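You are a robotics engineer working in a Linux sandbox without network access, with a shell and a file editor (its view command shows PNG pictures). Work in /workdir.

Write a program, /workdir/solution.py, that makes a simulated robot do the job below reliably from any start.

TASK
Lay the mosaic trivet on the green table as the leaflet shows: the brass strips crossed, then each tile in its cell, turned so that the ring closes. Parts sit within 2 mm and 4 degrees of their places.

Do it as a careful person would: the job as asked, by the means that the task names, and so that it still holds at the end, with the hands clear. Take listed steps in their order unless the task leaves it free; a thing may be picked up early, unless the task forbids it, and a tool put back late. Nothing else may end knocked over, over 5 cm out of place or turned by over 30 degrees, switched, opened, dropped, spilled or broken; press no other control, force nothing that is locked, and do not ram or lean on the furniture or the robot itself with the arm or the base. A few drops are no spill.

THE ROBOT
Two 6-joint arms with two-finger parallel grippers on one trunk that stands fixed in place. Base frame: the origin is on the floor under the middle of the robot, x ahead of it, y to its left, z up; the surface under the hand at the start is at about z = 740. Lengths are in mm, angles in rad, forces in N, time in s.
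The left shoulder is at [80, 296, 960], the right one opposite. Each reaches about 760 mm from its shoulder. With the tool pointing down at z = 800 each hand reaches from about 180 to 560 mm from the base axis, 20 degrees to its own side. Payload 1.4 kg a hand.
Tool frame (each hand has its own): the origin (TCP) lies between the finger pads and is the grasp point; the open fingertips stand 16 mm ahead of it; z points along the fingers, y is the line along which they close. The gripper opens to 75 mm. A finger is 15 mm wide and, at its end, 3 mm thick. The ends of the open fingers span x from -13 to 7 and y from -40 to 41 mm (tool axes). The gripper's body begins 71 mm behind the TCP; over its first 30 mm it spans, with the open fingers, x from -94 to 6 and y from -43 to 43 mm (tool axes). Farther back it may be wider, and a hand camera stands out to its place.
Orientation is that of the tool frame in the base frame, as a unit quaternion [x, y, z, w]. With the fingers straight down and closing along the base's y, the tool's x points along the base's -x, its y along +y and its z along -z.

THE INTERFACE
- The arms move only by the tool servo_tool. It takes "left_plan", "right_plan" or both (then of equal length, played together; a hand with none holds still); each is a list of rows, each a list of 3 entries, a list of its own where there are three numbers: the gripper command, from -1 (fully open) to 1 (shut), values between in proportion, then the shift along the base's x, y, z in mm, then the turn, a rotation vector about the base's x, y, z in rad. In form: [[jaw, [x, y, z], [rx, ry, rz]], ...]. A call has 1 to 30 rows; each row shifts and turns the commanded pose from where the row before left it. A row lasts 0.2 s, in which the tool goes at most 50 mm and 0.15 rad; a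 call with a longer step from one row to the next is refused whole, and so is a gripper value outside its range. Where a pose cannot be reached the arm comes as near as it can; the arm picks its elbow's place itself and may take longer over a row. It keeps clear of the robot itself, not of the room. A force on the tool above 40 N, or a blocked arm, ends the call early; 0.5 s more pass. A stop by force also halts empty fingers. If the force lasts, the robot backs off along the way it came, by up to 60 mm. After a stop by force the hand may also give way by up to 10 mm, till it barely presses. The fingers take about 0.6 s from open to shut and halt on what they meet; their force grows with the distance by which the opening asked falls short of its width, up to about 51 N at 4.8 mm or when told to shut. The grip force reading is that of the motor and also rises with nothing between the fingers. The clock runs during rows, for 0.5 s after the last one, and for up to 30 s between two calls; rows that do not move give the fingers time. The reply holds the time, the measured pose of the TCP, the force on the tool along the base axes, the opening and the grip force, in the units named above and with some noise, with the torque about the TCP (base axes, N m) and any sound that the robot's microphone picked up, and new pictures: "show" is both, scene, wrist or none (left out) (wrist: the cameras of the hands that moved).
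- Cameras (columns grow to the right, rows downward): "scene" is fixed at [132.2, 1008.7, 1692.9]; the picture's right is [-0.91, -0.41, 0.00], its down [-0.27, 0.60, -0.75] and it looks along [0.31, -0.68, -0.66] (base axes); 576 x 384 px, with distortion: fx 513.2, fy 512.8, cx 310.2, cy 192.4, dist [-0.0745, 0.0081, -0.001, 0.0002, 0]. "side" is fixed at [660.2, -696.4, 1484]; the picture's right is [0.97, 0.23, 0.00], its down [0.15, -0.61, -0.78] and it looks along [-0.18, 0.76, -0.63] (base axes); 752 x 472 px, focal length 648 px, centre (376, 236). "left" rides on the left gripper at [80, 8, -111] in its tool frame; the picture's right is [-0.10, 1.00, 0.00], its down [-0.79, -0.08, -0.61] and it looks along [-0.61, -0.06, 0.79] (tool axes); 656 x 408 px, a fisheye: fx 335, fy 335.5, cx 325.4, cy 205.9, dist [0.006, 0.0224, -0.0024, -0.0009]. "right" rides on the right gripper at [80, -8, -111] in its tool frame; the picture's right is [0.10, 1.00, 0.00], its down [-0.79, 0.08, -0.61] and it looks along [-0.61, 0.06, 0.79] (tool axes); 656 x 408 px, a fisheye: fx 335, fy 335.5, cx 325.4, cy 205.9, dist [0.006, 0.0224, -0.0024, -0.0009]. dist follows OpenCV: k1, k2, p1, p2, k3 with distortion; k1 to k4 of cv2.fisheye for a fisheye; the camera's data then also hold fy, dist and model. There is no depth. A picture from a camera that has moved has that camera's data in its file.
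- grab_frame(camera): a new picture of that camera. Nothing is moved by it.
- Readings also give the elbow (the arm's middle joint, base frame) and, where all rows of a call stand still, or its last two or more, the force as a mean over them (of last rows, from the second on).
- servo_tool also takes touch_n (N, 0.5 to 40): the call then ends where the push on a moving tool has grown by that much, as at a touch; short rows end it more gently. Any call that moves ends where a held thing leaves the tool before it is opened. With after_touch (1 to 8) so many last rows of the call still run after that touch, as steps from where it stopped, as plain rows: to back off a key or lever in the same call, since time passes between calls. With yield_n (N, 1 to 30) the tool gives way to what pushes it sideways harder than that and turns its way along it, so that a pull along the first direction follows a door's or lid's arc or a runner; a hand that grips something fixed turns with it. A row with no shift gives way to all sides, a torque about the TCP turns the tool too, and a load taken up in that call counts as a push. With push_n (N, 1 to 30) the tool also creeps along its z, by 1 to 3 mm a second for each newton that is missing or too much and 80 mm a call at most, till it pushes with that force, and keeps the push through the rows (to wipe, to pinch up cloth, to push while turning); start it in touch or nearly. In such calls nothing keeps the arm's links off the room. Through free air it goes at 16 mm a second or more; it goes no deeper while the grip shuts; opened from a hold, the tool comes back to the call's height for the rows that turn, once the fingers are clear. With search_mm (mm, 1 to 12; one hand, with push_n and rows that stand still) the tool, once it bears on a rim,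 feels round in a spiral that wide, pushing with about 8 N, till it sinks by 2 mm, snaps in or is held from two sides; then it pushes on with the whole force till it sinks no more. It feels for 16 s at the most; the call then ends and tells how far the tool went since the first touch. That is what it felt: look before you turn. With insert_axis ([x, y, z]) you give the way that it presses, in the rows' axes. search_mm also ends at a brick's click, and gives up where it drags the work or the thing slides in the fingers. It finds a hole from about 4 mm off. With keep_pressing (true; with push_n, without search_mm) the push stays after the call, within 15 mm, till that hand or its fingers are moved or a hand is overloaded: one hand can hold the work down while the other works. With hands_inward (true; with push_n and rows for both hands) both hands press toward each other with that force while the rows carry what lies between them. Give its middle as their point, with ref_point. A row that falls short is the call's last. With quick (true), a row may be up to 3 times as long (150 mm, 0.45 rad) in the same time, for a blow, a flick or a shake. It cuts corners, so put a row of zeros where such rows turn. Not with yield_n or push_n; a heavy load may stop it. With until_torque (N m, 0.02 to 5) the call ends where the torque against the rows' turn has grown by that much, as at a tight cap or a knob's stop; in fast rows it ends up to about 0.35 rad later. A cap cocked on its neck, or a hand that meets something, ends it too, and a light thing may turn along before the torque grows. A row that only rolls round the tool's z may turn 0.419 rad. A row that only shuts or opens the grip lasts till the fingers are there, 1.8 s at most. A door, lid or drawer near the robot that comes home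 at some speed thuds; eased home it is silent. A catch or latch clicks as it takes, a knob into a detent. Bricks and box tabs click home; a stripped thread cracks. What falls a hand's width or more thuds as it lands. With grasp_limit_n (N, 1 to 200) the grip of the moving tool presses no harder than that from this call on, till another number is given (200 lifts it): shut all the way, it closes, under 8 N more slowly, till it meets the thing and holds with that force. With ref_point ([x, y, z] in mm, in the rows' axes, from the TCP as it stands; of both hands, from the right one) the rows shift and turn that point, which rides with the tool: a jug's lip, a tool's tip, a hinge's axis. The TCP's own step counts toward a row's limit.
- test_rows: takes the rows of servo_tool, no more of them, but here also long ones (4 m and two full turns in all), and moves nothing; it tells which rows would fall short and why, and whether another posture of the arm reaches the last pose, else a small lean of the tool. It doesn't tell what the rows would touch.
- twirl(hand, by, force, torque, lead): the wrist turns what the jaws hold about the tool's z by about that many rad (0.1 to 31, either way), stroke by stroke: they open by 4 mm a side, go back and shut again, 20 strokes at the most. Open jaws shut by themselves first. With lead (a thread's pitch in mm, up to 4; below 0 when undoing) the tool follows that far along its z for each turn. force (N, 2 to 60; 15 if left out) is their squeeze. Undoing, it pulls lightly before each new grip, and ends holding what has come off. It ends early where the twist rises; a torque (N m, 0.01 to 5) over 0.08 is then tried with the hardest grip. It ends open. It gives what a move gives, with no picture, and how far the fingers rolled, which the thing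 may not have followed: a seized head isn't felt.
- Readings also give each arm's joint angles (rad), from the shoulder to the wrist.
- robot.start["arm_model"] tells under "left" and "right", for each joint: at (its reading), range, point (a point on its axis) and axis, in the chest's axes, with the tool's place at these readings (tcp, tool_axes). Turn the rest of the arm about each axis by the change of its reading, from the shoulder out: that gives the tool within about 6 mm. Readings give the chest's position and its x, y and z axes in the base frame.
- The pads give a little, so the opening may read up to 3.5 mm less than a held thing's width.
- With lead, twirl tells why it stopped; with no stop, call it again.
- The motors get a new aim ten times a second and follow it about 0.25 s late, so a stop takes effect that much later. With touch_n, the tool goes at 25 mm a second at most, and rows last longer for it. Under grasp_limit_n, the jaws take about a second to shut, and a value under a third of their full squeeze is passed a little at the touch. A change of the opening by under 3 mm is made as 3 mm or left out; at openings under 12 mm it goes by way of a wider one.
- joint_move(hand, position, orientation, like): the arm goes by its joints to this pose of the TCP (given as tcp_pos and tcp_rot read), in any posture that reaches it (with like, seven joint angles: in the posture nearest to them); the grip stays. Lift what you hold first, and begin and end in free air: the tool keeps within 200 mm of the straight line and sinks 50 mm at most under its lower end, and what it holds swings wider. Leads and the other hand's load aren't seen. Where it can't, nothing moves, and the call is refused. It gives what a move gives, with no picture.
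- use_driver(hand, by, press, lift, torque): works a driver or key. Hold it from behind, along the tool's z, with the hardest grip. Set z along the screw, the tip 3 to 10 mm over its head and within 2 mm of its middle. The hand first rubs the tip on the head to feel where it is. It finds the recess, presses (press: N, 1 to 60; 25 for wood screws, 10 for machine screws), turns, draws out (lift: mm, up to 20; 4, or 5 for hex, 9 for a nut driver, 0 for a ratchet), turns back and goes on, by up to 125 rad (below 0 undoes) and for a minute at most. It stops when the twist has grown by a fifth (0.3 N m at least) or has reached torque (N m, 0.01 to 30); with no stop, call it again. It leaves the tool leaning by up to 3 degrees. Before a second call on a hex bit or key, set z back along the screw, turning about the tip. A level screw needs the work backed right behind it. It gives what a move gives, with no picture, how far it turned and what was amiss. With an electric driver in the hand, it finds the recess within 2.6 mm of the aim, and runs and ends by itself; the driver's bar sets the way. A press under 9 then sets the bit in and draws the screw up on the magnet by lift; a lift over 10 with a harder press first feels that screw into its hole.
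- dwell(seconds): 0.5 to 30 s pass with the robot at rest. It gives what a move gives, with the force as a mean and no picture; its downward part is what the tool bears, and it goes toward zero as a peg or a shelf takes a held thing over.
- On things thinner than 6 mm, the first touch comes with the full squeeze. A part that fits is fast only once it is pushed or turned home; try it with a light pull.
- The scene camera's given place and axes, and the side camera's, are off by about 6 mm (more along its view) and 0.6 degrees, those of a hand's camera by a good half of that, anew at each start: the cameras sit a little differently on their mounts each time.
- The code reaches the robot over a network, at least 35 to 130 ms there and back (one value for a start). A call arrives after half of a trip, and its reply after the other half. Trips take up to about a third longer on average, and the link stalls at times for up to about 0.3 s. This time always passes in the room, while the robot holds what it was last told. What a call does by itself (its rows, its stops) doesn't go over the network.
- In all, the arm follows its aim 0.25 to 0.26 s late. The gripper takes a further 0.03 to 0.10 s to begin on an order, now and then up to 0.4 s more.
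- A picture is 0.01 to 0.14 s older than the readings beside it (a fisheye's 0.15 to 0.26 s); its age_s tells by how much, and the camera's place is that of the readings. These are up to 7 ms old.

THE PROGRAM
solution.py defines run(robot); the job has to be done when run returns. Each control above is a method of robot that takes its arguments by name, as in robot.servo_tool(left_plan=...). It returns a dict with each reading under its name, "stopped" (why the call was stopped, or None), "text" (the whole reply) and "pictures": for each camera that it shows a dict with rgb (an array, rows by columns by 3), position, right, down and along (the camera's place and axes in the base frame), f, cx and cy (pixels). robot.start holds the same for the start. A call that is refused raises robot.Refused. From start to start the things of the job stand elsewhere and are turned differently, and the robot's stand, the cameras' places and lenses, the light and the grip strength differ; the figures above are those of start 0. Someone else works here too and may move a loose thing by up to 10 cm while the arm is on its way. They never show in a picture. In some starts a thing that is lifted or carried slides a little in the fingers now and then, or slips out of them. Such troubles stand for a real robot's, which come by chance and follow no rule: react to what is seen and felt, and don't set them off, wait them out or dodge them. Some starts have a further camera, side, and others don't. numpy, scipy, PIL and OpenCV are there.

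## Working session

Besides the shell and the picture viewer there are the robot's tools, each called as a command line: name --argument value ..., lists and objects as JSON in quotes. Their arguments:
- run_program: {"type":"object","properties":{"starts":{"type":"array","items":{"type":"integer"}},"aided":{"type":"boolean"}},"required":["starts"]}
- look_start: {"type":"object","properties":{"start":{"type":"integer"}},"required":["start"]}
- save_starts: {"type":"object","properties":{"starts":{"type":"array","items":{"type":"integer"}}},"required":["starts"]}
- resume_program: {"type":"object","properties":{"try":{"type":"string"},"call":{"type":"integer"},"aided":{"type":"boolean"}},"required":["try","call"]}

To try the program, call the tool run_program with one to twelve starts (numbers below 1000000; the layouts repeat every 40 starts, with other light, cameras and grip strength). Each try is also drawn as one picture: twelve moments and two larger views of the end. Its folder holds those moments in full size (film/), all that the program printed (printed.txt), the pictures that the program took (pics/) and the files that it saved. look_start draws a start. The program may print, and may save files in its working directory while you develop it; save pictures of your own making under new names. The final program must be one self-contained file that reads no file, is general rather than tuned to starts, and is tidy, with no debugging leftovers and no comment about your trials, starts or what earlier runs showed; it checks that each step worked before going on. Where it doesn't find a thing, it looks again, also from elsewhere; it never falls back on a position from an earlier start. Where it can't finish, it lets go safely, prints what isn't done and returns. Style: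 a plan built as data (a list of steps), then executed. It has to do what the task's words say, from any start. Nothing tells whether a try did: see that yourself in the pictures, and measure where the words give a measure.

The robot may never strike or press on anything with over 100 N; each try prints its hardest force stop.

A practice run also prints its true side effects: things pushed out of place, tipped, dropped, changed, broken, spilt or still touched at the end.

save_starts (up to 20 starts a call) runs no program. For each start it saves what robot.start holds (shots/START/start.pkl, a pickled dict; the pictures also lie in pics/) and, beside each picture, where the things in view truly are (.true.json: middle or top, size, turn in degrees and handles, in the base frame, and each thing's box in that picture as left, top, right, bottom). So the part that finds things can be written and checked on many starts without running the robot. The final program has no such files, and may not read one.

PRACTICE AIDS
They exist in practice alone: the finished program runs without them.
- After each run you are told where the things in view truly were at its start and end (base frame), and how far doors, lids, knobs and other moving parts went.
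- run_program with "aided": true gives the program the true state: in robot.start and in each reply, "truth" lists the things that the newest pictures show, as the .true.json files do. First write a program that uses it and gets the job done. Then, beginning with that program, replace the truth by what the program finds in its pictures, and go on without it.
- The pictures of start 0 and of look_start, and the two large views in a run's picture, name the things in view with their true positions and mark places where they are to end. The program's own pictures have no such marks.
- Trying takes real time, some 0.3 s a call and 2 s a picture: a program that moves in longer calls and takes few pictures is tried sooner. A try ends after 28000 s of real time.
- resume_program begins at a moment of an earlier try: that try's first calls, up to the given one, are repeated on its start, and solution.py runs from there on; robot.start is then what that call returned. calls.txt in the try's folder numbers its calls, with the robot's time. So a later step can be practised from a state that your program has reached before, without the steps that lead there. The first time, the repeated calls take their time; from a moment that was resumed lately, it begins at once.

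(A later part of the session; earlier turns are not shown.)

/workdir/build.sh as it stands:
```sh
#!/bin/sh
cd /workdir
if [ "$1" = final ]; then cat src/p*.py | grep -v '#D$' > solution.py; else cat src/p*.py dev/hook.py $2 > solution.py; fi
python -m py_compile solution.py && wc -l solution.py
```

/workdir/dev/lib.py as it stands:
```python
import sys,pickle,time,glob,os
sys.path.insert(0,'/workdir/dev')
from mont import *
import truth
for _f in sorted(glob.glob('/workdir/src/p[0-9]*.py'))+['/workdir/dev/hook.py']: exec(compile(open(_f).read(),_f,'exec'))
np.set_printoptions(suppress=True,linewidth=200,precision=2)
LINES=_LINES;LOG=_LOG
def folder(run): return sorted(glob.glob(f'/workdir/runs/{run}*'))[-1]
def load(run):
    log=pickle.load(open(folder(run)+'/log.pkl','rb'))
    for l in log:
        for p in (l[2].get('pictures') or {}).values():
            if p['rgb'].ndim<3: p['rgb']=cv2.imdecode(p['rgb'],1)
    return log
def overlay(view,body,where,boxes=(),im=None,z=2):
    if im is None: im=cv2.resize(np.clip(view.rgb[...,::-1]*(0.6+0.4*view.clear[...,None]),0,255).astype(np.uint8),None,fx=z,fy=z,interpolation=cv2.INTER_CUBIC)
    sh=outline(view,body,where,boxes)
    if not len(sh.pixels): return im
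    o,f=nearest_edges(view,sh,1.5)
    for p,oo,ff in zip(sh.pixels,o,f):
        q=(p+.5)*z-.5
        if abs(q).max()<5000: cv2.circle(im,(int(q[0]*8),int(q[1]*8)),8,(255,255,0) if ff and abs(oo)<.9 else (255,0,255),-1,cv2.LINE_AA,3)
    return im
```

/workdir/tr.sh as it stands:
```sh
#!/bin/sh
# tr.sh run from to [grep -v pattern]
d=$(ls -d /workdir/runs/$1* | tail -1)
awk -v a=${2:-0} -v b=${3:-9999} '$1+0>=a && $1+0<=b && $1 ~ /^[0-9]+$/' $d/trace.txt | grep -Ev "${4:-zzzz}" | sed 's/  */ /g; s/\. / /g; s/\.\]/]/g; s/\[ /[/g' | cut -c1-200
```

```bash
cd /workdir/dev; python mkres.py 034_start14 142 0 0 1; cd ..; ./build.sh dev dev/exr.py; cat src/p3_arm.py | head -130
```

```text
2293 solution.py

# ---------------------------------------------------------------------------- arms

HANDS = ("left", "right")
TURNING_JOINTS = [0, 1, 3, 4, 5, 6]
ELBOW = 2
DOWN = pose(axes=np.diag([-1.0, 1.0, -1.0]))
FINGERTIP = np.array([6.3, 0.0, 16.0])
OPEN = 75.0


def hand_pose(place, yaw, lean):
    """The tool at a place, heading along yaw with its fingers leaning forward (degrees)."""
    return pose(place) @ spin(np.radians(yaw)) @ spin(np.radians(lean), (0, -1, 0)) @ DOWN


class Arm:
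    """An arm's geometry, its calibration and its last readings."""

    def __init__(self, start, hand):
        self.hand = hand
        self.side = 1 if hand == "left" else -1
        model = start["arm_model"][hand]
        chest = pose(start["chest position"], squared_up(np.transpose(start["chest axes"])))
        self.rest = np.array(model["at"])[TURNING_JOINTS]
        self.limits = np.array(model["range"])[TURNING_JOINTS].T
        self.limits[0, ELBOW] = 0.4
        self.pivots = apply(chest, np.array(model["point"])[TURNING_JOINTS])
        self.axes = unit(np.array(model["axis"])[TURNING_JOINTS] @ chest[:3, :3].T)
        self.rest_tool = chest @ pose(model["tcp"], squared_up(np.transpose(model["tool_axes"])))
        self.errors = np.zeros(9)
        self.correction = np.eye(4)
        self.read(start)
        self.aim = self.joints
        self.sag = np.zeros(6)
        self.settlings = 0
        self.adrift = False
        self.jaw = -1.0
        picture = start["pictures"][hand]
        axes = squared_up(np.transpose([picture["right"], picture["down"], picture["along"]]))
        self.mount = inverse(self.reading) @ pose(picture["position"], axes)
        self.held = None
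        self.grip = None

    def read(self, reply):
        self.joints = np.array(reply[f"{self.hand}_joint angles"])[TURNING_JOINTS]
        self.reading = pose(reply[f"{self.hand}_tcp_pos"],
                            Rotation.from_quat(reply[f"{self.hand}_tcp_rot"]).as_matrix())
        self.width = reply[f"{self.hand}_width"]
        # The tool's place is read more finely than the joints are.
        tool, jacobian = self.forward(self.joints)
        weighted = jacobian.T / np.repeat([0.12, 0.0007], 3) ** 2
        self.joints += np.linalg.solve(weighted @ jacobian + np.eye(6) / 0.0006 ** 2,
                                       weighted @ world_step(tool, self.reading))

    def forward(self, joints):
        """The tool's pose at these joint angles, and how each joint shifts and turns it."""
        link = np.eye(4)
        pivots, axes = np.empty((2, 6, 3))
        for index, angle in enumerate(joints - self.rest):
            pivots[index], axes[index] = apply(link, self.pivots[index]), link[:3, :3] @ self.axes[index]
            swing = turn(self.axes[index] * angle)
            link = link @ pose(self.pivots[index] - swing @ self.pivots[index], swing)
        tool = link @ self.rest_tool
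        return tool, np.vstack([np.cross(axes, tool[:3, 3] - pivots).T, axes.T])

    def calibrated(self, joints):
        """The same for joints that read so, given the errors of their zeros and of the arm's foot."""
        tool, jacobian = self.forward(joints + self.errors[:6])
        return pose(self.errors[6:]) @ tool, jacobian

    def tool_at(self, joints):
        return self.calibrated(joints)[0]

    @property
    def tool(self):
        return self.correction @ self.tool_at(self.joints)

    def solve(self, target, seed=None):
        """Joint readings that put the tool at the target, and by how much they miss it."""
        if seed is None:
            offset = target[:3, 3] - 167 * target[:3, 2] - self.pivots[0]
            seed = np.array([self.axes[0, 2] * np.arctan2(offset[1], offset[0]), 0.7, 1.5, 0.7, 1.57, 0.0])
        joints, scale = np.clip(seed, *self.limits), np.array([1, 1, 1, 200, 200, 200.0])
        for _ in range(30):
            tool, jacobian = self.calibrated(joints)
            error, jacobian = world_step(tool, target) * scale, jacobian * scale[:, None]
            free = np.ones(6, bool)
            for _ in range(2):
                usable = jacobian * free
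                step = np.linalg.solve(usable.T @ usable + 30 * np.eye(6), usable.T @ error)
                free &= np.where(step < 0, joints > self.limits[0], joints < self.limits[1])
            moved = np.clip(joints + step * min(1, 0.5 / (np.abs(step).max() + 1e-9)), *self.limits)
            joints, change = moved, np.abs(moved - joints).max()
            if change < 1e-4:
                break
        return joints, np.linalg.norm(error)

    def joints_for(self, target):
        return self.solve(inverse(self.correction) @ target, self.joints)[0]

    def rows_through(self, aims, stride):
        """Rows that take the command through these joint angles, at most stride mm at a time."""
        rows = []
        for aim in aims:
            step = world_step(self.forward(self.aim)[0], self.forward(aim)[0])
            count = int(max(np.linalg.norm(step[:3]) / stride, np.linalg.norm(step[3:]) / 0.14)) + 1
            rows += [[self.jaw, (step[:3] / count).tolist(), (step[3:] / count).tolist()]] * count
            self.aim = aim
        return rows

    def view(self, picture, joints):
        view = View(picture, self.tool_at(joints) @ self.mount)
        view.mask_hand(self.mount, self.width)
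        return view

    def find_mount(self, pictures):
        """Correct the camera's place on the hand by where the fingers show in its pictures."""
        fits = [fit(View(picture, self.mount), Fingers(self.width), np.eye(4), spread(3.5, 0.3, 0.3))
                for picture in pictures]
        step = np.median([step_between(np.eye(4), seen.pose) for seen in fits], 0)
        self.mount = inverse(stepped(np.eye(4), step)) @ self.mount
```

resume_program --try "034_start14" --call 142

```text
start 14: the program ran to its end; ended at 606 s after 68 calls; force stops 0; side effects: none; picture: runs/038_start14/film.png
truly, at the start (base frame, mm): brass strip middle [320.0, -57.0, 745.0], turned -65.0 degrees; brass strip middle [518.0, -165.0, 745.0], turned -8.0 degrees; brass strip middle [459.0, -250.0, 753.0], turned -3.0 degrees; brass strip middle [457.0, -286.0, 753.0], turned -3.0 degrees; blue mosaic tile middle [610.0, -261.0, 746.0], turned 0.0 degrees; orange mosaic tile middle [376.0, 105.0, 746.0], turned 57.0 degrees; green mosaic tile middle [573.0, 251.0, 746.0], turned 179.0 degrees; red mosaic tile middle [485.0, -346.0, 746.0], turned -173.0 degrees; black mosaic tile middle [495.0, 110.0, 746.0], turned 22.0 degrees; teal mosaic tile middle [631.0, 170.0, 746.0], turned -75.0 degrees; yellow mosaic tile middle [640.0, -338.0, 746.0], turned 153.0 degrees; purple mosaic tile middle [665.0, -148.0, 746.0], turned -104.0 degrees; brown mosaic tile middle [223.0, 140.0, 746.0], turned 155.0 degrees; amber carafe middle [420.0, -430.0, 774.0], turned -90.0 degrees; walnut ring middle [460.0, -554.0, 745.0], turned -86.0 degrees; grounds glass middle [515.0, -430.0, 774.0], turned -90.0 degrees
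truly, at the end (base frame, mm): brass strip middle [507.0, -41.0, 757.0], turned -90.0 degrees; brass strip middle [275.0, -226.0, 745.0], turned 89.0 degrees; brass strip middle [464.0, -249.0, 753.0], turned -5.0 degrees; brass strip middle [461.0, -285.0, 753.0], turned -4.0 degrees; blue mosaic tile middle [610.0, -261.0, 746.0], turned 0.0 degrees; orange mosaic tile middle [376.0, 105.0, 746.0], turned 57.0 degrees; green mosaic tile middle [573.0, 251.0, 746.0], turned 179.0 degrees; red mosaic tile middle [485.0, -346.0, 746.0], turned -173.0 degrees; black mosaic tile middle [495.0, 110.0, 746.0], turned 22.0 degrees; teal mosaic tile middle [631.0, 170.0, 746.0], turned -75.0 degrees; yellow mosaic tile middle [640.0, -338.0, 746.0], turned 153.0 degrees; purple mosaic tile middle [665.0, -148.0, 746.0], turned -104.0 degrees; brown mosaic tile middle [223.0, 140.0, 746.0], turned 155.0 degrees; amber carafe middle [420.0, -430.0, 774.0], turned -90.0 degrees; grounds glass middle [515.0, -430.0, 774.0], turned -90.0 degrees; strip holder middle [466.0, -231.0, 747.0], turned -95.0 degrees
calls 69 pictures 29 cpu 49
```

```bash
cd /workdir; ./tr.sh 038_start14 0 400 'glide|frame sup|tiles|errors' | cut -c1-200 | head -90
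```

```text
 1 STEP lower strip near the handle
 22 frame 8 [480.7 -42.7 752 ] -0.005411102498590911 [75.6 8.1 -4 -7.7]
 22 strip? 1.19 0.92 1.00 [271.3 -228.9 744.4] [[99, 100], [59, 23]]
 22 strip? 0.82 0.84 0.91 [464.8 -251.5 753.3] [[91, 90], [79, 72]]
 22 strip? 0.69 0.79 0.88 [461.7 -287.7 754 ] [[88, 91], [48, 87]]
 22 strip? 0.01 0.45 0.23 [343.1 90.8 753.4] [[23, 20], [12, 23]]
 22 strip? 0.40 0.33 0.97 [475.3 -44 759.9] [[90, 97], [72, 60]]
 22 strip? 0.00 0.27 0.13 [651.8 -356.7 753.8] [[15, 13], [11, 16]]
 22 strips [[271.0, -229.0, 744.0], [465.0, -252.0, 753.0], [462.0, -288.0, 754.0], [475.0, -44.0, 760.0]]
 22 move brass strip right cost 0.2 True lean 11 back 14 twist 0 from [475 -44] to [270 0]
 26 part sup 0.85 vis 0.91 [4.2 -4.4 -1.7] [-0 -0.1 -0.4]
 29 part sup 0.75 vis 0.91 [-10.2 0.5 0.8] [0 -0.5 -0.2]
 29 align [-13.4 1.3 -3 0.1]
 30 align [-0.4 -0.8 -0.3 -0.2]
 31 touch -8.7 [1.4 -1 -8.7]
 32 width 2.1
 41 side 0.87 0.82
 41 side sup 0.87 vis 1.00 notch -1.21 [465.7 -252.2 752.3] [-0 1.3]
 43 side 0.99 0.55
 43 side sup 0.99 vis 1.00 notch 0.80 [268.4 -6.1 744.5] [-1.4 1.3]
 43 move brass strip right cost 0.9 True lean 28 back 8 twist 0 from [268 -6] to [508 -43]
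 46 part sup 0.58 vis 1.00 [0.6 3.1 0.4] [-0 0.1 -0.7]
 49 touch -1.4 [0.4 -4.3 -1.4]
 50 part sup 0.75 vis 1.00 [-2.1 0 -0.4] [-0 -0.1 -0.2]
 50 align [-6.4 -0.5 -2.5 -0.3]
 51 align [-1.2 -0.2 -0.3 -0.1]
 52 width 1.7
 55 held sup 1.00 vis 0.38 [-1.5 0 -0.1] [-0 0 -0.2]
 57 align [-2.9 1.1 -3.1 -0.2]
 58 align [-1.3 0.6 -2.9 -0 ]
 59 went lead [0.3 3.1 6.2] [0.2 2.6 11.4] [3.6 -0.2 0.1] [-0 -1] 1.7
 60 went lead [0.5 0 -0.3] [0.3 -0 0.5] [0.6 0 0.2] [-0 -1] 1.7
 66 SEAT sup 0.85 vis 0.89 [-0.3 -1 0.4] [-0.5 -0 -0.3] [1 0.8 1.1]
```

View /workdir/runs/038_start14/film.png

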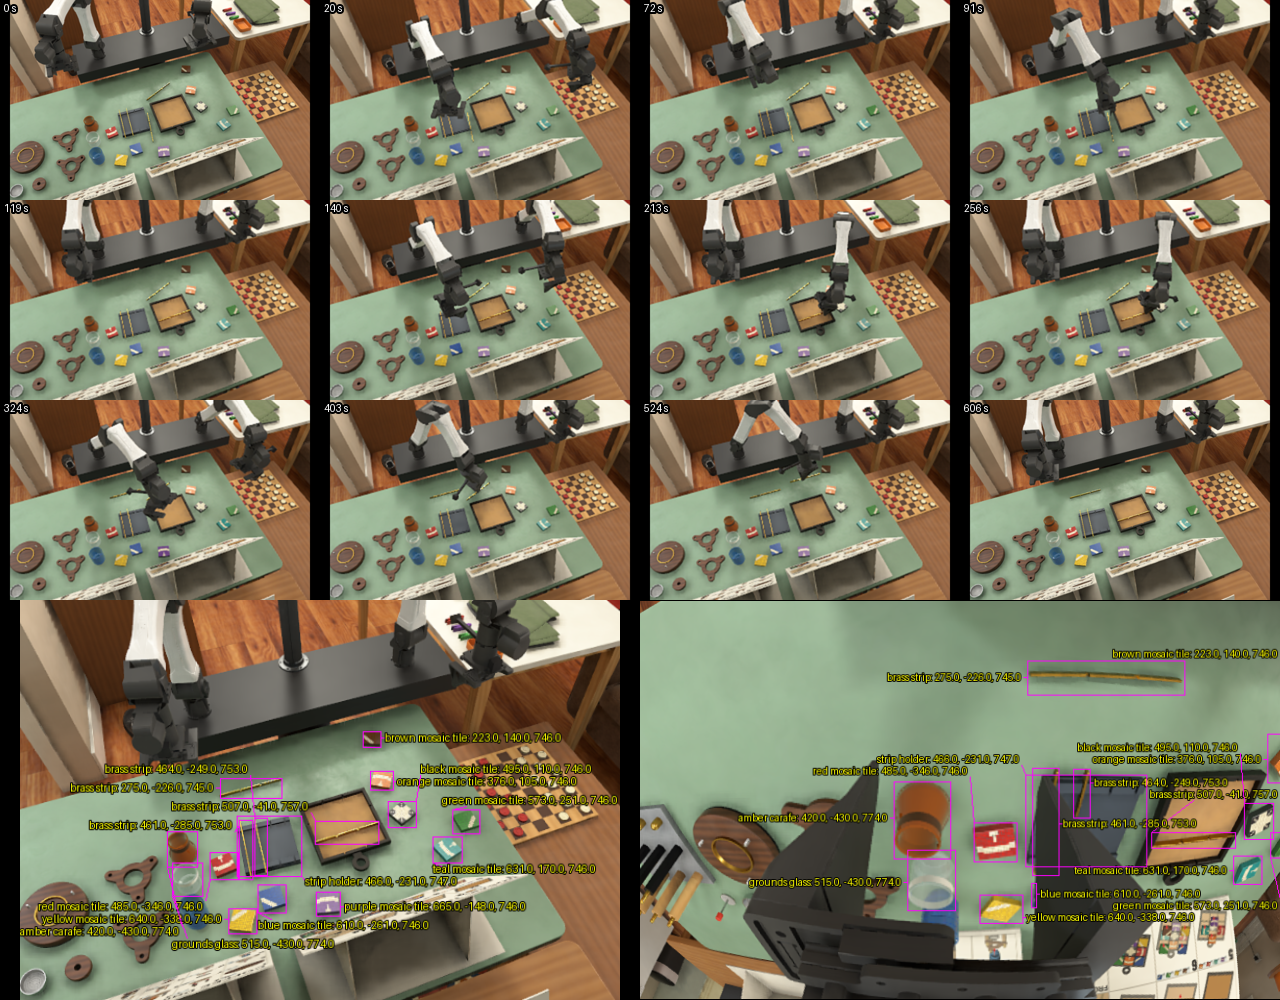

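```bash
cd /workdir/dev; python mkres.py 034_start14 34 0 0 1; cd ..; ./build.sh dev dev/exr.py; sed -n 30,37p runs/034_start14/calls.txt | cut -c1-200
```

```text
2293 solution.py
30 99.8 s servo_tool
31 103.6 s servo_tool
32 104.5 s servo_tool
33 106.3 s servo_tool
34 110.1 s servo_tool
35 111.1 s servo_tool
36 113.5 s servo_tool
37 118.5 s servo_tool
```

resume_program --try "034_start14" --call 34

```text
start 14: the program ran to its end; ended at 328 s after 79 calls; force stops 0; side effects: none; picture: runs/039_start14/film.png
truly, at the start (base frame, mm): brass strip middle [320.0, -57.0, 745.0], turned -65.0 degrees; brass strip middle [518.0, -165.0, 745.0], turned -8.0 degrees; brass strip middle [459.0, -250.0, 753.0], turned -3.0 degrees; brass strip middle [457.0, -286.0, 753.0], turned -3.0 degrees; blue mosaic tile middle [610.0, -261.0, 746.0], turned 0.0 degrees; orange mosaic tile middle [376.0, 105.0, 746.0], turned 57.0 degrees; green mosaic tile middle [573.0, 251.0, 746.0], turned 179.0 degrees; red mosaic tile middle [485.0, -346.0, 746.0], turned -173.0 degrees; black mosaic tile middle [495.0, 110.0, 746.0], turned 22.0 degrees; teal mosaic tile middle [631.0, 170.0, 746.0], turned -75.0 degrees; yellow mosaic tile middle [640.0, -338.0, 746.0], turned 153.0 degrees; purple mosaic tile middle [665.0, -148.0, 746.0], turned -104.0 degrees; brown mosaic tile middle [223.0, 140.0, 746.0], turned 155.0 degrees; amber carafe middle [420.0, -430.0, 774.0], turned -90.0 degrees; walnut ring middle [460.0, -554.0, 745.0], turned -86.0 degrees; grounds glass middle [515.0, -430.0, 774.0], turned -90.0 degrees
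truly, at the end (base frame, mm): brass strip middle [507.0, -41.0, 757.0], turned -90.0 degrees; brass strip middle [268.0, -173.0, 745.0], turned 89.0 degrees; brass strip middle [464.0, -249.0, 753.0], turned -5.0 degrees; brass strip middle [461.0, -285.0, 753.0], turned -4.0 degrees; blue mosaic tile middle [610.0, -261.0, 746.0], turned 0.0 degrees; orange mosaic tile middle [376.0, 105.0, 746.0], turned 57.0 degrees; green mosaic tile middle [573.0, 251.0, 746.0], turned 179.0 degrees; red mosaic tile middle [485.0, -346.0, 746.0], turned -173.0 degrees; black mosaic tile middle [495.0, 110.0, 746.0], turned 22.0 degrees; teal mosaic tile middle [631.0, 170.0, 746.0], turned -75.0 degrees; yellow mosaic tile middle [640.0, -338.0, 746.0], turned 153.0 degrees; purple mosaic tile middle [665.0, -148.0, 746.0], turned -104.0 degrees; brown mosaic tile middle [223.0, 140.0, 746.0], turned 155.0 degrees; amber carafe middle [420.0, -430.0, 774.0], turned -90.0 degrees; grounds glass middle [515.0, -430.0, 774.0], turned -90.0 degrees; strip holder middle [466.0, -231.0, 747.0], turned -95.0 degrees
calls 80 pictures 34 cpu 50
```

```bash
cd /workdir; ./build.sh; rm -rf /tmp/src_040; cp -r src /tmp/src_040; cat sum.sh; ./tr.sh 039_start14 0 400 'glide|frame sup|tiles|errors|align|part sup' | cut -c1-170 | head -40
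```

```text
2277 solution.py
#!/bin/sh
# sum.sh run: troubles and costly moves
for d in /workdir/runs/$1_*; do echo "== $d"; grep -E "TROUBLE|pull |probe" $d/trace.txt | sed 's/  */ /g' | cut -c1-130; done
 1 STEP lower strip near the handle
 22 frame 8 [481.1 -42.3 751.8] -0.09816873137243287 [73.4 8.6 -8.3 -7.6]
 22 strip? 1.27 1.01 0.99 [321.2 -60 744.4] [[93, 99], [56, 56]]
 22 strip? 0.82 0.84 0.91 [465.5 -251.3 753.3] [[91, 90], [84, 65]]
 22 strip? 0.80 0.81 0.91 [462.5 -287 752.7] [[91, 90], [43, 83]]
 22 strip? 0.02 0.47 0.34 [326.8 57.1 761.4] [[13, 13], [28, 34]]
 22 strip? 0.52 0.45 0.96 [504 -37.2 770.1] [[94, 96], [53, 90]]
 22 strips [[321.0, -60.0, 744.0], [466.0, -251.0, 753.0], [463.0, -287.0, 753.0], [504.0, -37.0, 770.0]]
 25 SEAT sup 0.84 vis 0.96 [-0.7 -0.6 6.8] [3.3 -0 -0.1] [1 0.9 11.6]
 27 SEAT sup 0.72 vis 0.98 [-0.5 0.3 7.9] [2.4 -0 -0.9] [0.6 1.9 11.3]
 30 SEAT sup 0.93 vis 0.89 [0.6 -1.2 7.1] [3.3 0 0 ] [1.6 0.6 11.9]
 30 move brass strip right cost 0.4 True lean 21 back 12 twist 0 from [504 -37] to [270 -180]
 37 touch -10.3 [-2.1 -0.4 -10.3]
 38 width 1.7
 47 side 0.94 0.87
 47 side sup 0.94 vis 1.00 notch 1.78 [319.2 -57 745.2] [0.5 1.1]
 47 move brass strip right cost 1.0 True lean 28 back 8 twist 0 from [319 -57] to [508 -42]
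 53 touch -0.6 [-0.3 0.2 -0.6]
 56 width 1.7
 59 held sup 0.93 vis 0.39 [-0 0.1 -0.1] [-0 0 -0.3]
 63 went lead [4.3 1.2 9.6] [4.4 0.8 14.6] [3.4 -0.9 -0.1] [-0 -1] 1.7
 66 held sup 0.93 vis 0.39 [-0.3 -0.1 -0 ] [-0 0 0]
 70 went lead [0.2 2.8 2.9] [0.3 2.3 8.1] [3.6 0.2 -0.1] [-0 -1] 1.7
 71 went lead [0.8 -0.5 -1.1] [1 -0.6 0.1] [0.8 -0.1 -0.1] [-0 -1] 1.7
 77 SEAT sup 0.89 vis 0.85 [0.2 -0 -0 ] [-0.2 -0 -0.1] [0 0.3 0.2]
```

run_program --starts '[18,19,20,21,22,23]'

```text
start 18: the program ran to its end; ended at 1049 s after 389 calls; force stops 0; side effects: none; picture: runs/040_start18/film.png
truly, at the start (base frame, mm): brass strip middle [302.0, -56.0, 745.0], turned 82.0 degrees; brass strip middle [492.0, -160.0, 745.0], turned -8.0 degrees; brass strip middle [400.0, -262.0, 753.0], turned -2.0 degrees; brass strip middle [399.0, -298.0, 753.0], turned -2.0 degrees; blue mosaic tile middle [540.0, -299.0, 746.0], turned -75.0 degrees; orange mosaic tile middle [598.0, 117.0, 746.0], turned 95.0 degrees; green mosaic tile middle [274.0, 116.0, 746.0], turned 162.0 degrees; red mosaic tile middle [618.0, -308.0, 746.0], turned 175.0 degrees; black mosaic tile middle [461.0, 105.0, 746.0], turned -61.0 degrees; teal mosaic tile middle [318.0, 236.0, 746.0], turned -6.0 degrees; yellow mosaic tile middle [669.0, -32.0, 746.0], turned -82.0 degrees; purple mosaic tile middle [654.0, 261.0, 746.0], turned -165.0 degrees; brown mosaic tile middle [493.0, 215.0, 746.0], turned 122.0 degrees; strip holder middle [401.0, -244.0, 747.0], turned -92.0 degrees; trivet frame middle [504.0, -40.0, 751.0], turned -90.0 degrees; amber carafe middle [420.0, -430.0, 774.0], turned -90.0 degrees
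truly, at the end (base frame, mm): brass strip middle [453.0, -40.0, 757.0], turned 90.0 degrees; brass strip middle [507.0, -40.0, 757.0], turned 90.0 degrees; brass strip middle [480.0, -13.0, 757.0], turned 0.0 degrees; brass strip middle [480.0, -68.0, 757.0], turned 0.0 degrees; blue mosaic tile middle [534.0, 14.0, 758.0], turned -90.0 degrees; orange mosaic tile middle [534.0, -41.0, 758.0], turned -90.0 degrees; green mosaic tile middle [535.0, -95.0, 758.0], turned -90.0 degrees; red mosaic tile middle [480.0, 14.0, 758.0], turned -90.0 degrees; black mosaic tile middle [480.0, -40.0, 758.0], turned -90.0 degrees; teal mosaic tile middle [479.0, -94.0, 758.0], turned -90.0 degrees; yellow mosaic tile middle [425.0, 14.0, 758.0], turned -90.0 degrees; purple mosaic tile middle [426.0, -40.0, 758.0], turned -90.0 degrees; brown mosaic tile middle [426.0, -95.0, 758.0], turned -90.0 degrees; amber carafe middle [420.0, -430.0, 774.0], turned -90.0 degrees; strip holder middle [401.0, -240.0, 747.0], turned -92.0 degrees; grounds glass middle [515.0, -430.0, 774.0], turned -90.0 degrees
The trivet is laid.
calls 390 pictures 105 cpu 209

start 19: the program ran to its end; ended at 1189 s after 434 calls; force stops 0; side effects: none; picture: runs/040_start19/film.png
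truly, at the start (base frame, mm): brass strip middle [367.0, -212.0, 752.0], turned 175.0 degrees; brass strip middle [443.0, -253.0, 753.0], turned -3.0 degrees; brass strip middle [441.0, -289.0, 753.0], turned -3.0 degrees; brass strip middle [439.0, -325.0, 753.0], turned -3.0 degrees; blue mosaic tile middle [593.0, -299.0, 746.0], turned 66.0 degrees; orange mosaic tile middle [397.0, 160.0, 746.0], turned -8.0 degrees; green mosaic tile middle [520.0, 122.0, 746.0], turned -164.0 degrees; red mosaic tile middle [681.0, -384.0, 746.0], turned -69.0 degrees; black mosaic tile middle [684.0, 77.0, 746.0], turned 139.0 degrees; teal mosaic tile middle [479.0, 230.0, 746.0], turned 90.0 degrees; yellow mosaic tile middle [687.0, -253.0, 746.0], turned 29.0 degrees; purple mosaic tile middle [349.0, -37.0, 746.0], turned -61.0 degrees; brown mosaic tile middle [653.0, 186.0, 746.0], turned -117.0 degrees; amber carafe middle [470.0, -480.0, 774.0], turned -90.0 degrees; strip holder middle [442.0, -271.0, 747.0], turned -93.0 degrees; walnut ring middle [510.0, -604.0, 745.0], turned -86.0 degrees
truly, at the end (base frame, mm): brass strip middle [503.0, -90.0, 757.0], turned -90.0 degrees; brass strip middle [557.0, -90.0, 757.0], turned 90.0 degrees; brass strip middle [530.0, -63.0, 757.0], turned 0.0 degrees; brass strip middle [530.0, -118.0, 757.0], turned 0.0 degrees; blue mosaic tile middle [584.0, -35.0, 758.0], turned -90.0 degrees; orange mosaic tile middle [585.0, -91.0, 758.0], turned -90.0 degrees; green mosaic tile middle [584.0, -145.0, 758.0], turned -90.0 degrees; red mosaic tile middle [530.0, -36.0, 758.0], turned -90.0 degrees; black mosaic tile middle [530.0, -90.0, 758.0], turned 0.0 degrees; teal mosaic tile middle [530.0, -145.0, 758.0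], turned -90.0 degrees; yellow mosaic tile middle [476.0, -35.0, 758.0], turned -90.0 degrees; purple mosaic tile middle [476.0, -91.0, 758.0], turned -90.0 degrees; brown mosaic tile middle [475.0, -145.0, 758.0], turned -90.0 degrees; amber carafe middle [470.0, -480.0, 774.0], turned -90.0 degrees; strip holder middle [453.0, -273.0, 747.0], turned -92.0 degrees; grounds glass middle [565.0, -480.0, 774.0], turned -90.0 degrees
The trivet is laid.
calls 435 pictures 110 cpu 246

start 20: the program ran to its end; ended at 1394 s after 504 calls; force stops 0; side effects: none; picture: runs/040_start20/film.png
truly, at the start (base frame, mm): brass strip middle [371.0, -142.0, 741.0], turned -137.0 degrees; brass strip middle [428.0, -306.0, 745.0], turned 2.0 degrees; brass strip middle [488.0, -209.0, 753.0], turned 8.0 degrees; brass strip middle [493.0, -245.0, 753.0], turned 8.0 degrees; blue mosaic tile middle [665.0, 107.0, 746.0], turned 76.0 degrees; orange mosaic tile middle [576.0, 265.0, 746.0], turned -63.0 degrees; green mosaic tile middle [335.0, 123.0, 746.0], turned 38.0 degrees; red mosaic tile middle [621.0, -282.0, 746.0], turned -87.0 degrees; black mosaic tile middle [663.0, 260.0, 746.0], turned -68.0 degrees; teal mosaic tile middle [532.0, 155.0, 746.0], turned 170.0 degrees; yellow mosaic tile middle [642.0, -178.0, 746.0], turned 144.0 degrees; purple mosaic tile middle [310.0, 262.0, 746.0], turned 24.0 degrees; brown mosaic tile middle [434.0, 196.0, 746.0], turned 174.0 degrees; amber carafe middle [420.0, -380.0, 774.0], turned -90.0 degrees; walnut ring middle [460.0, -504.0, 745.0], turned -86.0 degrees; trivet frame middle [505.0, 10.0, 751.0], turned -90.0 degrees
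truly, at the end (base frame, mm): brass strip middle [453.0, 10.0, 757.0], turned -90.0 degrees; brass strip middle [507.0, 10.0, 757.0], turned 90.0 degrees; brass strip middle [480.0, 37.0, 757.0], turned 0.0 degrees; brass strip middle [480.0, -18.0, 757.0], turned 0.0 degrees; blue mosaic tile middle [534.0, 64.0, 758.0], turned -90.0 degrees; orange mosaic tile middle [534.0, 11.0, 758.0], turned -90.0 degrees; green mosaic tile middle [533.0, -44.0, 758.0], turned -90.0 degrees; red mosaic tile middle [480.0, 65.0, 758.0], turned -90.0 degrees; black mosaic tile middle [480.0, 9.0, 758.0], turned -90.0 degrees; teal mosaic tile middle [480.0, -45.0, 758.0], turned -90.0 degrees; yellow mosaic tile middle [426.0, 65.0, 758.0], turned -90.0 degrees; purple mosaic tile middle [426.0, 9.0, 758.0], turned -90.0 degrees; brown mosaic tile middle [426.0, -45.0, 758.0], turned -90.0 degrees; amber carafe middle [420.0, -380.0, 774.0], turned -90.0 degrees; walnut ring middle [460.0, -504.0, 745.0], turned -86.0 degrees; grounds glass middle [515.0, -380.0, 774.0], turned -90.0 degrees
blue tile: the hand doesn't get to its place
blue tile: the frame wasn't found
The trivet is laid.
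calls 505 pictures 158 cpu 244

start 21: the program ran to its end; ended at 1374 s after 499 calls; force stops 0; side effects: none; picture: runs/040_start21/film.png
truly, at the start (base frame, mm): brass strip middle [416.0, -172.0, 745.0], turned -179.0 degrees; brass strip middle [354.0, 0.0, 745.0], turned 95.0 degrees; brass strip middle [394.0, -288.0, 753.0], turned 10.0 degrees; brass strip middle [400.0, -324.0, 753.0], turned 10.0 degrees; blue mosaic tile middle [627.0, -231.0, 746.0], turned 24.0 degrees; orange mosaic tile middle [634.0, 263.0, 746.0], turned 53.0 degrees; green mosaic tile middle [658.0, 118.0, 746.0], turned -10.0 degrees; red mosaic tile middle [644.0, -354.0, 746.0], turned -111.0 degrees; black mosaic tile middle [459.0, 100.0, 746.0], turned -102.0 degrees; teal mosaic tile middle [389.0, 276.0, 746.0], turned 40.0 degrees; yellow mosaic tile middle [672.0, -82.0, 746.0], turned 1.0 degrees; purple mosaic tile middle [396.0, 175.0, 746.0], turned 5.0 degrees; brown mosaic tile middle [547.0, 260.0, 746.0], turned 36.0 degrees; amber carafe middle [420.0, -430.0, 774.0], turned -90.0 degrees; walnut ring middle [460.0, -554.0, 745.0], turned -86.0 degrees; strip holder middle [391.0, -271.0, 747.0], turned -80.0 degrees
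truly, at the end (base frame, mm): brass strip middle [453.0, -40.0, 757.0], turned -90.0 degrees; brass strip middle [507.0, -40.0, 757.0], turned 90.0 degrees; brass strip middle [480.0, -13.0, 757.0], turned 0.0 degrees; brass strip middle [480.0, -68.0, 757.0], turned 0.0 degrees; blue mosaic tile middle [535.0, 15.0, 758.0], turned -90.0 degrees; orange mosaic tile middle [535.0, -41.0, 758.0], turned -90.0 degrees; green mosaic tile middle [535.0, -95.0, 758.0], turned -90.0 degrees; red mosaic tile middle [480.0, 15.0, 758.0], turned -90.0 degrees; black mosaic tile middle [480.0, -40.0, 758.0], turned 180.0 degrees; teal mosaic tile middle [480.0, -94.0, 758.0], turned -90.0 degrees; yellow mosaic tile middle [425.0, 15.0, 758.0], turned -90.0 degrees; purple mosaic tile middle [426.0, -41.0, 758.0], turned -90.0 degrees; brown mosaic tile middle [425.0, -95.0, 758.0], turned -90.0 degrees; amber carafe middle [420.0, -430.0, 774.0], turned -90.0 degrees; strip holder middle [392.0, -271.0, 747.0], turned -80.0 degrees; grounds glass middle [515.0, -430.0, 774.0], turned -90.0 degrees
purple tile: the hand doesn't get to its place
teal tile: the teal tile doesn't go in
The trivet is laid.
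calls 500 pictures 155 cpu 281

start 22: the program ran to its end; ended at 1178 s after 419 calls; force stops 0; side effects: none; picture: runs/040_start22/film.png
truly, at the start (base frame, mm): brass strip middle [464.0, -154.0, 753.0], turned -8.0 degrees; brass strip middle [459.0, -189.0, 753.0], turned -8.0 degrees; brass strip middle [454.0, -225.0, 753.0], turned -8.0 degrees; brass strip middle [449.0, -261.0, 753.0], turned -8.0 degrees; blue mosaic tile middle [609.0, -165.0, 746.0], turned -144.0 degrees; orange mosaic tile middle [500.0, 260.0, 746.0], turned -55.0 degrees; green mosaic tile middle [338.0, 235.0, 746.0], turned 19.0 degrees; red mosaic tile middle [650.0, -295.0, 746.0], turned -143.0 degrees; black mosaic tile middle [296.0, 80.0, 746.0], turned 108.0 degrees; teal mosaic tile middle [601.0, 284.0, 746.0], turned -4.0 degrees; yellow mosaic tile middle [665.0, 45.0, 746.0], turned 88.0 degrees; purple mosaic tile middle [633.0, 164.0, 746.0], turned 139.0 degrees; brown mosaic tile middle [313.0, 0.0, 746.0], turned 77.0 degrees; amber carafe middle [420.0, -380.0, 774.0], turned -90.0 degrees; walnut ring middle [460.0, -504.0, 745.0], turned -86.0 degrees; trivet frame middle [505.0, 10.0, 751.0], turned -90.0 degrees
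truly, at the end (base frame, mm): brass strip middle [507.0, 10.0, 757.0], turned 90.0 degrees; brass strip middle [453.0, 10.0, 757.0], turned 90.0 degrees; brass strip middle [480.0, 37.0, 757.0], turned 0.0 degrees; brass strip middle [480.0, -18.0, 757.0], turned 0.0 degrees; blue mosaic tile middle [534.0, 65.0, 758.0], turned -90.0 degrees; orange mosaic tile middle [535.0, 9.0, 758.0], turned -90.0 degrees; green mosaic tile middle [533.0, -45.0, 758.0], turned -90.0 degrees; red mosaic tile middle [480.0, 64.0, 758.0], turned -90.0 degrees; black mosaic tile middle [480.0, 10.0, 758.0], turned 180.0 degrees; teal mosaic tile middle [480.0, -44.0, 758.0], turned -90.0 degrees; yellow mosaic tile middle [427.0, 65.0, 758.0], turned -90.0 degrees; purple mosaic tile middle [425.0, 9.0, 758.0], turned -90.0 degrees; brown mosaic tile middle [425.0, -45.0, 758.0], turned -90.0 degrees; amber carafe middle [420.0, -380.0, 774.0], turned -90.0 degrees; walnut ring middle [460.0, -504.0, 745.0], turned -86.0 degrees; grounds glass middle [515.0, -380.0, 774.0], turned -90.0 degrees
yellow tile: the hand doesn't get to its place
The trivet is laid.
calls 420 pictures 126 cpu 243

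start 23: the program ran to its end; ended at 1099 s after 409 calls; force stops 1, the hardest at 40 N; side effects: none; picture: runs/040_start23/film.png
truly, at the start (base frame, mm): 
truly, at the end (base frame, mm): brass strip middle [507.0, 10.0, 757.0], turned 90.0 degrees; brass strip middle [452.0, 10.0, 757.0], turned 90.0 degrees; brass strip middle [480.0, 37.0, 757.0], turned 0.0 degrees; brass strip middle [480.0, -17.0, 757.0], turned 0.0 degrees; blue mosaic tile middle [535.0, 64.0, 758.0], turned -90.0 degrees; orange mosaic tile middle [534.0, 10.0, 758.0], turned -90.0 degrees; green mosaic tile middle [534.0, -45.0, 758.0], turned -90.0 degrees; red mosaic tile middle [479.0, 64.0, 758.0], turned -90.0 degrees; black mosaic tile middle [480.0, 10.0, 758.0], turned 0.0 degrees; teal mosaic tile middle [480.0, -45.0, 758.0], turned -90.0 degrees; yellow mosaic tile middle [426.0, 64.0, 758.0], turned -91.0 degrees; purple mosaic tile middle [426.0, 9.0, 758.0], turned -90.0 degrees; brown mosaic tile middle [425.0, -45.0, 758.0], turned -90.0 degrees; amber carafe middle [420.0, -380.0, 774.0], turned -90.0 degrees; walnut ring middle [460.0, -504.0, 745.0], turned -86.0 degrees; grounds glass middle [515.0, -380.0, 774.0], turned -90.0 degrees
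352 STOPPED stopped in row 15 (left hand): the force on the tool passed its limit at 40 N (the readings are from after the stop); the commanded pose is now the me
blue tile: stopped in row 15 (left hand): the force on the tool passed its limit at 40 N (the readings are from after the stop); the commanded pose is now the measured one
The trivet is laid.
calls 410 pictures 123 cpu 218
```

```bash
cd /workdir; ./sum.sh 040; cat tr.sh; ./tr.sh 040_start23 335 365 'frame sup|tiles|errors|strip\?' | cut -c1-190
```

```text
== /workdir/runs/040_start18
== /workdir/runs/040_start19
== /workdir/runs/040_start20
 88 probe -6 2.1 8.6 [ 0.8 -2.7 1. ] [0.6 0.5 0.4]
 91 probe -2 1.8 8.6 [ 0.6 -2.4 -0.4] [1. 0.3 0.5]
421 TROUBLE the hand doesn't get to its place 
444 TROUBLE the frame wasn't found 
== /workdir/runs/040_start21
156 TROUBLE the hand doesn't get to its place 
253 TROUBLE the teal tile doesn't go in 
== /workdir/runs/040_start22
286 TROUBLE the hand doesn't get to its place 
== /workdir/runs/040_start23
352 TROUBLE stopped in row 15 (left hand): the force on the tool passed its limit at 40 N (the readings are from after the stop); 
#!/bin/sh
# tr.sh run from to [grep -v pattern]
d=$(ls -d /workdir/runs/$1* | tail -1)
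awk -v a=${2:-0} -v b=${3:-9999} '$1+0>=a && $1+0<=b && $1 ~ /^[0-9]+$/' $d/trace.txt | grep -Ev "${4:-zzzz}" | sed 's/  */ /g; s/\. / /g; s/\.\]/]/g; s/\[ /[/g' | cut -c1-200
335 move blue tile left cost 9.8 True lean 20 back 0 twist 0 from [305 62] to [535 63]
339 part sup 0.88 vis 1.00 [5.6 -2.9 -0.5] [0.1 0.2 -1.6]
341 glide [-4 -0 12 -3 2 -8] [-1.8 3.8 -2 ] [1 1 -4 1 1 1]
342 part sup 0.84 vis 1.00 [-0.8 -0.1 0.3] [-0.6 -0.3 0.3]
342 align [-0.4 -3.4 -1.3 -0.6]
343 glide [2 -4 5 -5 3 0] [0.1 -0.2 0.4] [3 1 -10 2 -0 5]
343 align [-0 0.2 0.4 -0.1]
344 width 49.0
347 held sup 0.75 vis 0.76 [0.1 1.2 1 ] [2.1 0.2 0.4]
348 glide [-2 -2 15 -1 -3 -3] [-3.5 2.7 -3.1] [1 1 -6 2 -1 3]
349 align [-3 3.6 -3.4 -0.1]
350 glide [-1 4 11 -8 0 1] [-1.7 1.6 -4.4] [2 2 -14 3 1 4]
350 align [-1.9 1.6 -4.3 0.1]
351 glide [0 -4 1 2 4 2] [0.3 0.3 1.8] [3 1 -18 6 1 4]
351 went lead [2.8 -2.2 4.8] [2.1 -1.5 8.7] [-4.4 -4.7 0.2] [-1 1] 49.0
352 STOPPED stopped in row 15 (left hand): the force on the tool passed its limit at 40 N (the readings are from after the stop); the commanded pose is now the me
352 TROUBLE stopped in row 15 (left hand): the force on the tool passed its limit at 40 N (the readings are from after the stop); the commanded pose is now the measured one 
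358 glide [-0 -33 1 36 4 5] [-1.9 1.5 7.1] [0 0 0 0 0 0]
```

```bash
cd /workdir; ./tr.sh 040_start23 365 410 'frame sup|tiles|errors|strip\?|glide' | cut -c1-190; echo; ./tr.sh 040_start20 405 504 'frame sup|errors|strip\?' | cut -c1-220
```

```text
381 frame 10 [480.7 7.9 751.9] -0.46512667435445343 [42.8 1.7 -5.3 -18.1]
381 strips []
381 move blue tile left cost 10.4 True lean 20 back 0 twist 0 from [339 181] to [535 62]
385 part sup 0.91 vis 1.00 [-1.2 2.8 -0.8] [-0.5 -1.6 0.2]
388 part sup 0.78 vis 1.00 [-1.7 0.3 0.1] [-0 0.1 0.1]
388 align [-1.6 -2.1 2.9 -0 ]
389 align [-1.2 0.1 0.2 0.3]
390 width 49.0
393 held sup 0.85 vis 0.74 [0.5 0.1 1.1] [0.3 -0.4 -0.6]
395 align [-1.1 -3.6 -3.8 0.3]
396 align [-2.4 -2.4 -4.8 0.3]
397 align [-1.4 -2 -3.5 -0 ]
398 went lead [-0.9 -3.2 5.5] [-0.3 -2.5 9.1] [-4.5 4.1 0 ] [1 1] 49.0
399 went lead [1.1 1.6 3.1] [1.2 1.7 3.6] [-0.5 0.6 -0.1] [1 1] 49.0
403 SEAT sup 1.00 vis 0.80 [0.9 -0 -0.3] [-0.3 -0.2 -0.1] [0.1 1 0.5]
403 STEP every tile in its seat
406 SEAT sup 0.87 vis 0.76 [-0 -0.2 -0.6] [0.3 0.3 -0.1] [0.1 0.3 0.8]
406 SEAT sup 0.73 vis 0.56 [0.3 0.2 -0.1] [0.1 0.1 -0.2] [0.4 0.3 0.2]
406 SEAT sup 0.77 vis 0.80 [-0.3 0 -0.7] [0 0.1 -0.1] [0.1 0.4 0.7]
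406 SEAT sup 0.85 vis 0.82 [0.1 -0.7 -0.3] [-0.4 0.7 -0.2] [0.3 0.8 0.8]
406 SEAT sup 0.95 vis 0.61 [0.1 -0.4 0 ] [0.1 -0.1 -0.1] [0.4 0.1 0.1]
406 SEAT sup 0.98 vis 0.65 [-0.5 -0.8 -0.1] [-0.1 -0 -0.1] [0.5 0.8 0.1]
406 SEAT sup 0.89 vis 0.80 [0.7 0.4 0.4] [0.2 0.3 0 ] [0.4 0.7 0.6]
406 SEAT sup 0.58 vis 0.39 [-1.2 0.6 6.3] [-5.1 -5.1 0.7] [2 1.7 10.8]
406 SEAT sup 0.88 vis 0.80 [-0.5 -0.7 -0.4] [0.2 -0.1 -0.1] [0.8 0.5 0.5]
408 SEAT sup 0.75 vis 0.56 [-0.2 0.5 -0.1] [-0.1 0.4 -0.5] [0.4 0.8 0.4]

408 SEAT sup 0.94 vis 0.80 [-0.1 -0 0.1] [-0.7 -0.3 -0.6] [0.3 0.3 0.6]
408 STEP blue tile
408 move blue tile left cost 14.0 False lean 40 back 0 twist 0 from [671 113] to [340 180]
412 part sup 0.89 vis 1.00 [7.6 -2.3 -5.6] [-0.3 -1.8 -0.2]
414 glide [2 15 -34 20 3 1] [2.7 -1.7 0.6] [0 -7 8 -6 -0 2]
415 part sup 0.78 vis 1.00 [-1.3 1.5 0 ] [0.9 1 1.1]
415 align [1.7 -1.2 1.8 -1 ]
416 glide [0 7 -23 17 1 -0] [2 -0.6 2 ] [-1 -16 27 -17 -2 1]
416 align [2.1 -0.1 2 0 ]
417 glide [1 8 -6 -2 1 -0] [0.7 -0.9 -2.3] [-1 -18 35 -23 -2 2]
417 align [0.9 -0.7 -2.3 -0 ]
418 glide [2 7 -7 5 1 2] [-0.7 -1.1 -2.6] [-1 -20 37 -22 -3 2]
418 align [-0.5 -1.2 -2.6 -0 ]
419 glide [0 9 -5 3 -1 2] [-0.9 -0.1 -4.2] [-2 -22 38 -23 -3 1]
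419 align [-1 -0.4 -4.3 0 ]
420 glide [-2 5 9 -5 -0 -0] [-2.2 1.9 -5.8] [-2 -24 39 -24 -3 1]
420 align [-2.7 1.3 -5.9 0.1]
421 glide [-1 -2 5 2 -2 2] [-1.4 1.1 -1 ] [-1 -24 38 -23 -3 1]
421 TROUBLE the hand doesn't get to its place 
444 frame 0 [349.5 404.6 752 ] 2.1455233337339155 [0 0 0 0]
444 TROUBLE the frame wasn't found 
464 frame 7 [475.7 10.7 752.9] 0.15951946327416852 [71.7 -0.7 -1 -3.1]
464 strips []
464 tiles {'black': [479.0, 7.0, 761.0], 'orange': [532.0, 8.0, 762.0], 'red': [478.0, 62.0, 763.0], 'purple': [424.0, 6.0, 761.0], 'teal': [479.0, -48.0, 762.0], 'green': [533.0, -46.0, 768.0], 'blue
464 move blue tile left cost 17.0 False lean 40 back 0 twist 0 from [662 109] to [340 180]
468 part sup 0.85 vis 1.00 [-0.7 6.8 -1.1] [0.4 -0.5 0.6]
470 glide [1 11 -31 17 1 1] [3.6 -1.9 2.8] [-1 -12 18 -12 -1 0]
471 part sup 0.76 vis 1.00 [3.2 -0.4 0.4] [0.2 0.4 -0.2]
471 align [4.3 2.1 3.5 0.2]
472 glide [-1 12 -19 11 -5 -1] [1.3 -0.3 -1.5] [-1 -18 36 -21 -2 -0]
472 align [1.3 -0 -1.5 -0.1]
473 width 48.9
476 glide [-14 -8 2 -8 -1 -19] [2.7 2.3 1.5] [-0 -11 21 -12 -0 0]
479 move blue tile left cost 9.8 True lean 20 back 0 twist 0 from [343 183] to [530 65]
483 part sup 0.83 vis 1.00 [-4.5 0.9 -2.2] [0.3 0.5 -0.2]
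485 glide [-1 13 -3 -11 4 -4] [2.2 0.3 -3 ] [-0 -6 11 -6 -0 0]
486 part sup 0.61 vis 0.94 [1.8 -0.4 -2.4] [0.1 -0.1 -0.5]
486 align [-1.6 0.2 0.4 0.3]
487 width 48.9
490 held sup 0.78 vis 0.76 [0.1 -0.8 -0.4] [1.3 0.2 0.3]
491 glide [-1 22 -27 22 -0 -2] [0.8 0.1 -4 ] [0 -6 6 0 -1 1]
492 align [-0.8 -0 -3.4 -0.1]
493 glide [-0 2 -14 5 -4 -4] [2.7 -1.8 2.9] [1 -19 21 -12 -1 2]
493 went lead [5.4 -4.4 5.7] [4.6 -3.8 9.9] [-4.8 -4.8 -0.2] [-1 1] 48.9
494 glide [-3 -2 -15 3 -5 -5] [4.1 -1.5 4.8] [1 -19 21 -12 -1 2]
494 went lead [1.4 1.3 1.5] [1.3 1.3 1.9] [-0.5 -0.5 -0.2] [-1 1] 48.9
498 SEAT sup 0.96 vis 0.80 [0.6 1 -0 ] [0.1 -0.2 0.1] [1.1 0.7 0.1]
498 STEP every tile in its seat
501 SEAT sup 0.86 vis 0.76 [0.2 -0.4 -0.5] [0 0.2 -0.1] [0.3 0.5 0.5]
501 SEAT sup 0.75 vis 0.68 [0.4 1.1 -0.3] [-0.2 -0.2 -0.1] [0.5 1.2 0.5]
501 SEAT sup 0.78 vis 0.71 [0.3 1.2 -0.8] [0.2 -0.2 -0.2] [1.3 0.4 1 ]
501 SEAT sup 0.78 vis 0.73 [0.2 -0.4 -0.1] [-0.8 0.3 -0 ] [0.2 0.5 0.6]
501 SEAT sup 0.84 vis 0.67 [-0.4 -0.3 0 ] [0 -0.1 -0.3] [0.4 0.5 0.1]
501 SEAT sup 0.96 vis 0.65 [-0.4 -0.3 -0.1] [-0.3 -0.1 -0.2] [0.6 0.4 0.3]
501 SEAT sup 0.89 vis 0.80 [0.5 1 0.1] [0.2 -0.2 0.1] [1.1 0.6 0.3]
501 SEAT sup 0.90 vis 0.14 [-0 -0.6 0.1] [0.1 -0 -0.5] [0.2 0.9 0.2]
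501 SEAT sup 0.76 vis 0.80 [-1.4 1.3 1.5] [0.8 0.9 -0.6] [1.7 1.8 2.2]
503 SEAT sup 0.71 vis 0.80 [0.1 0.8 -0.2] [0.5 -0.1 -0.2] [0.2 1 0.5]
```

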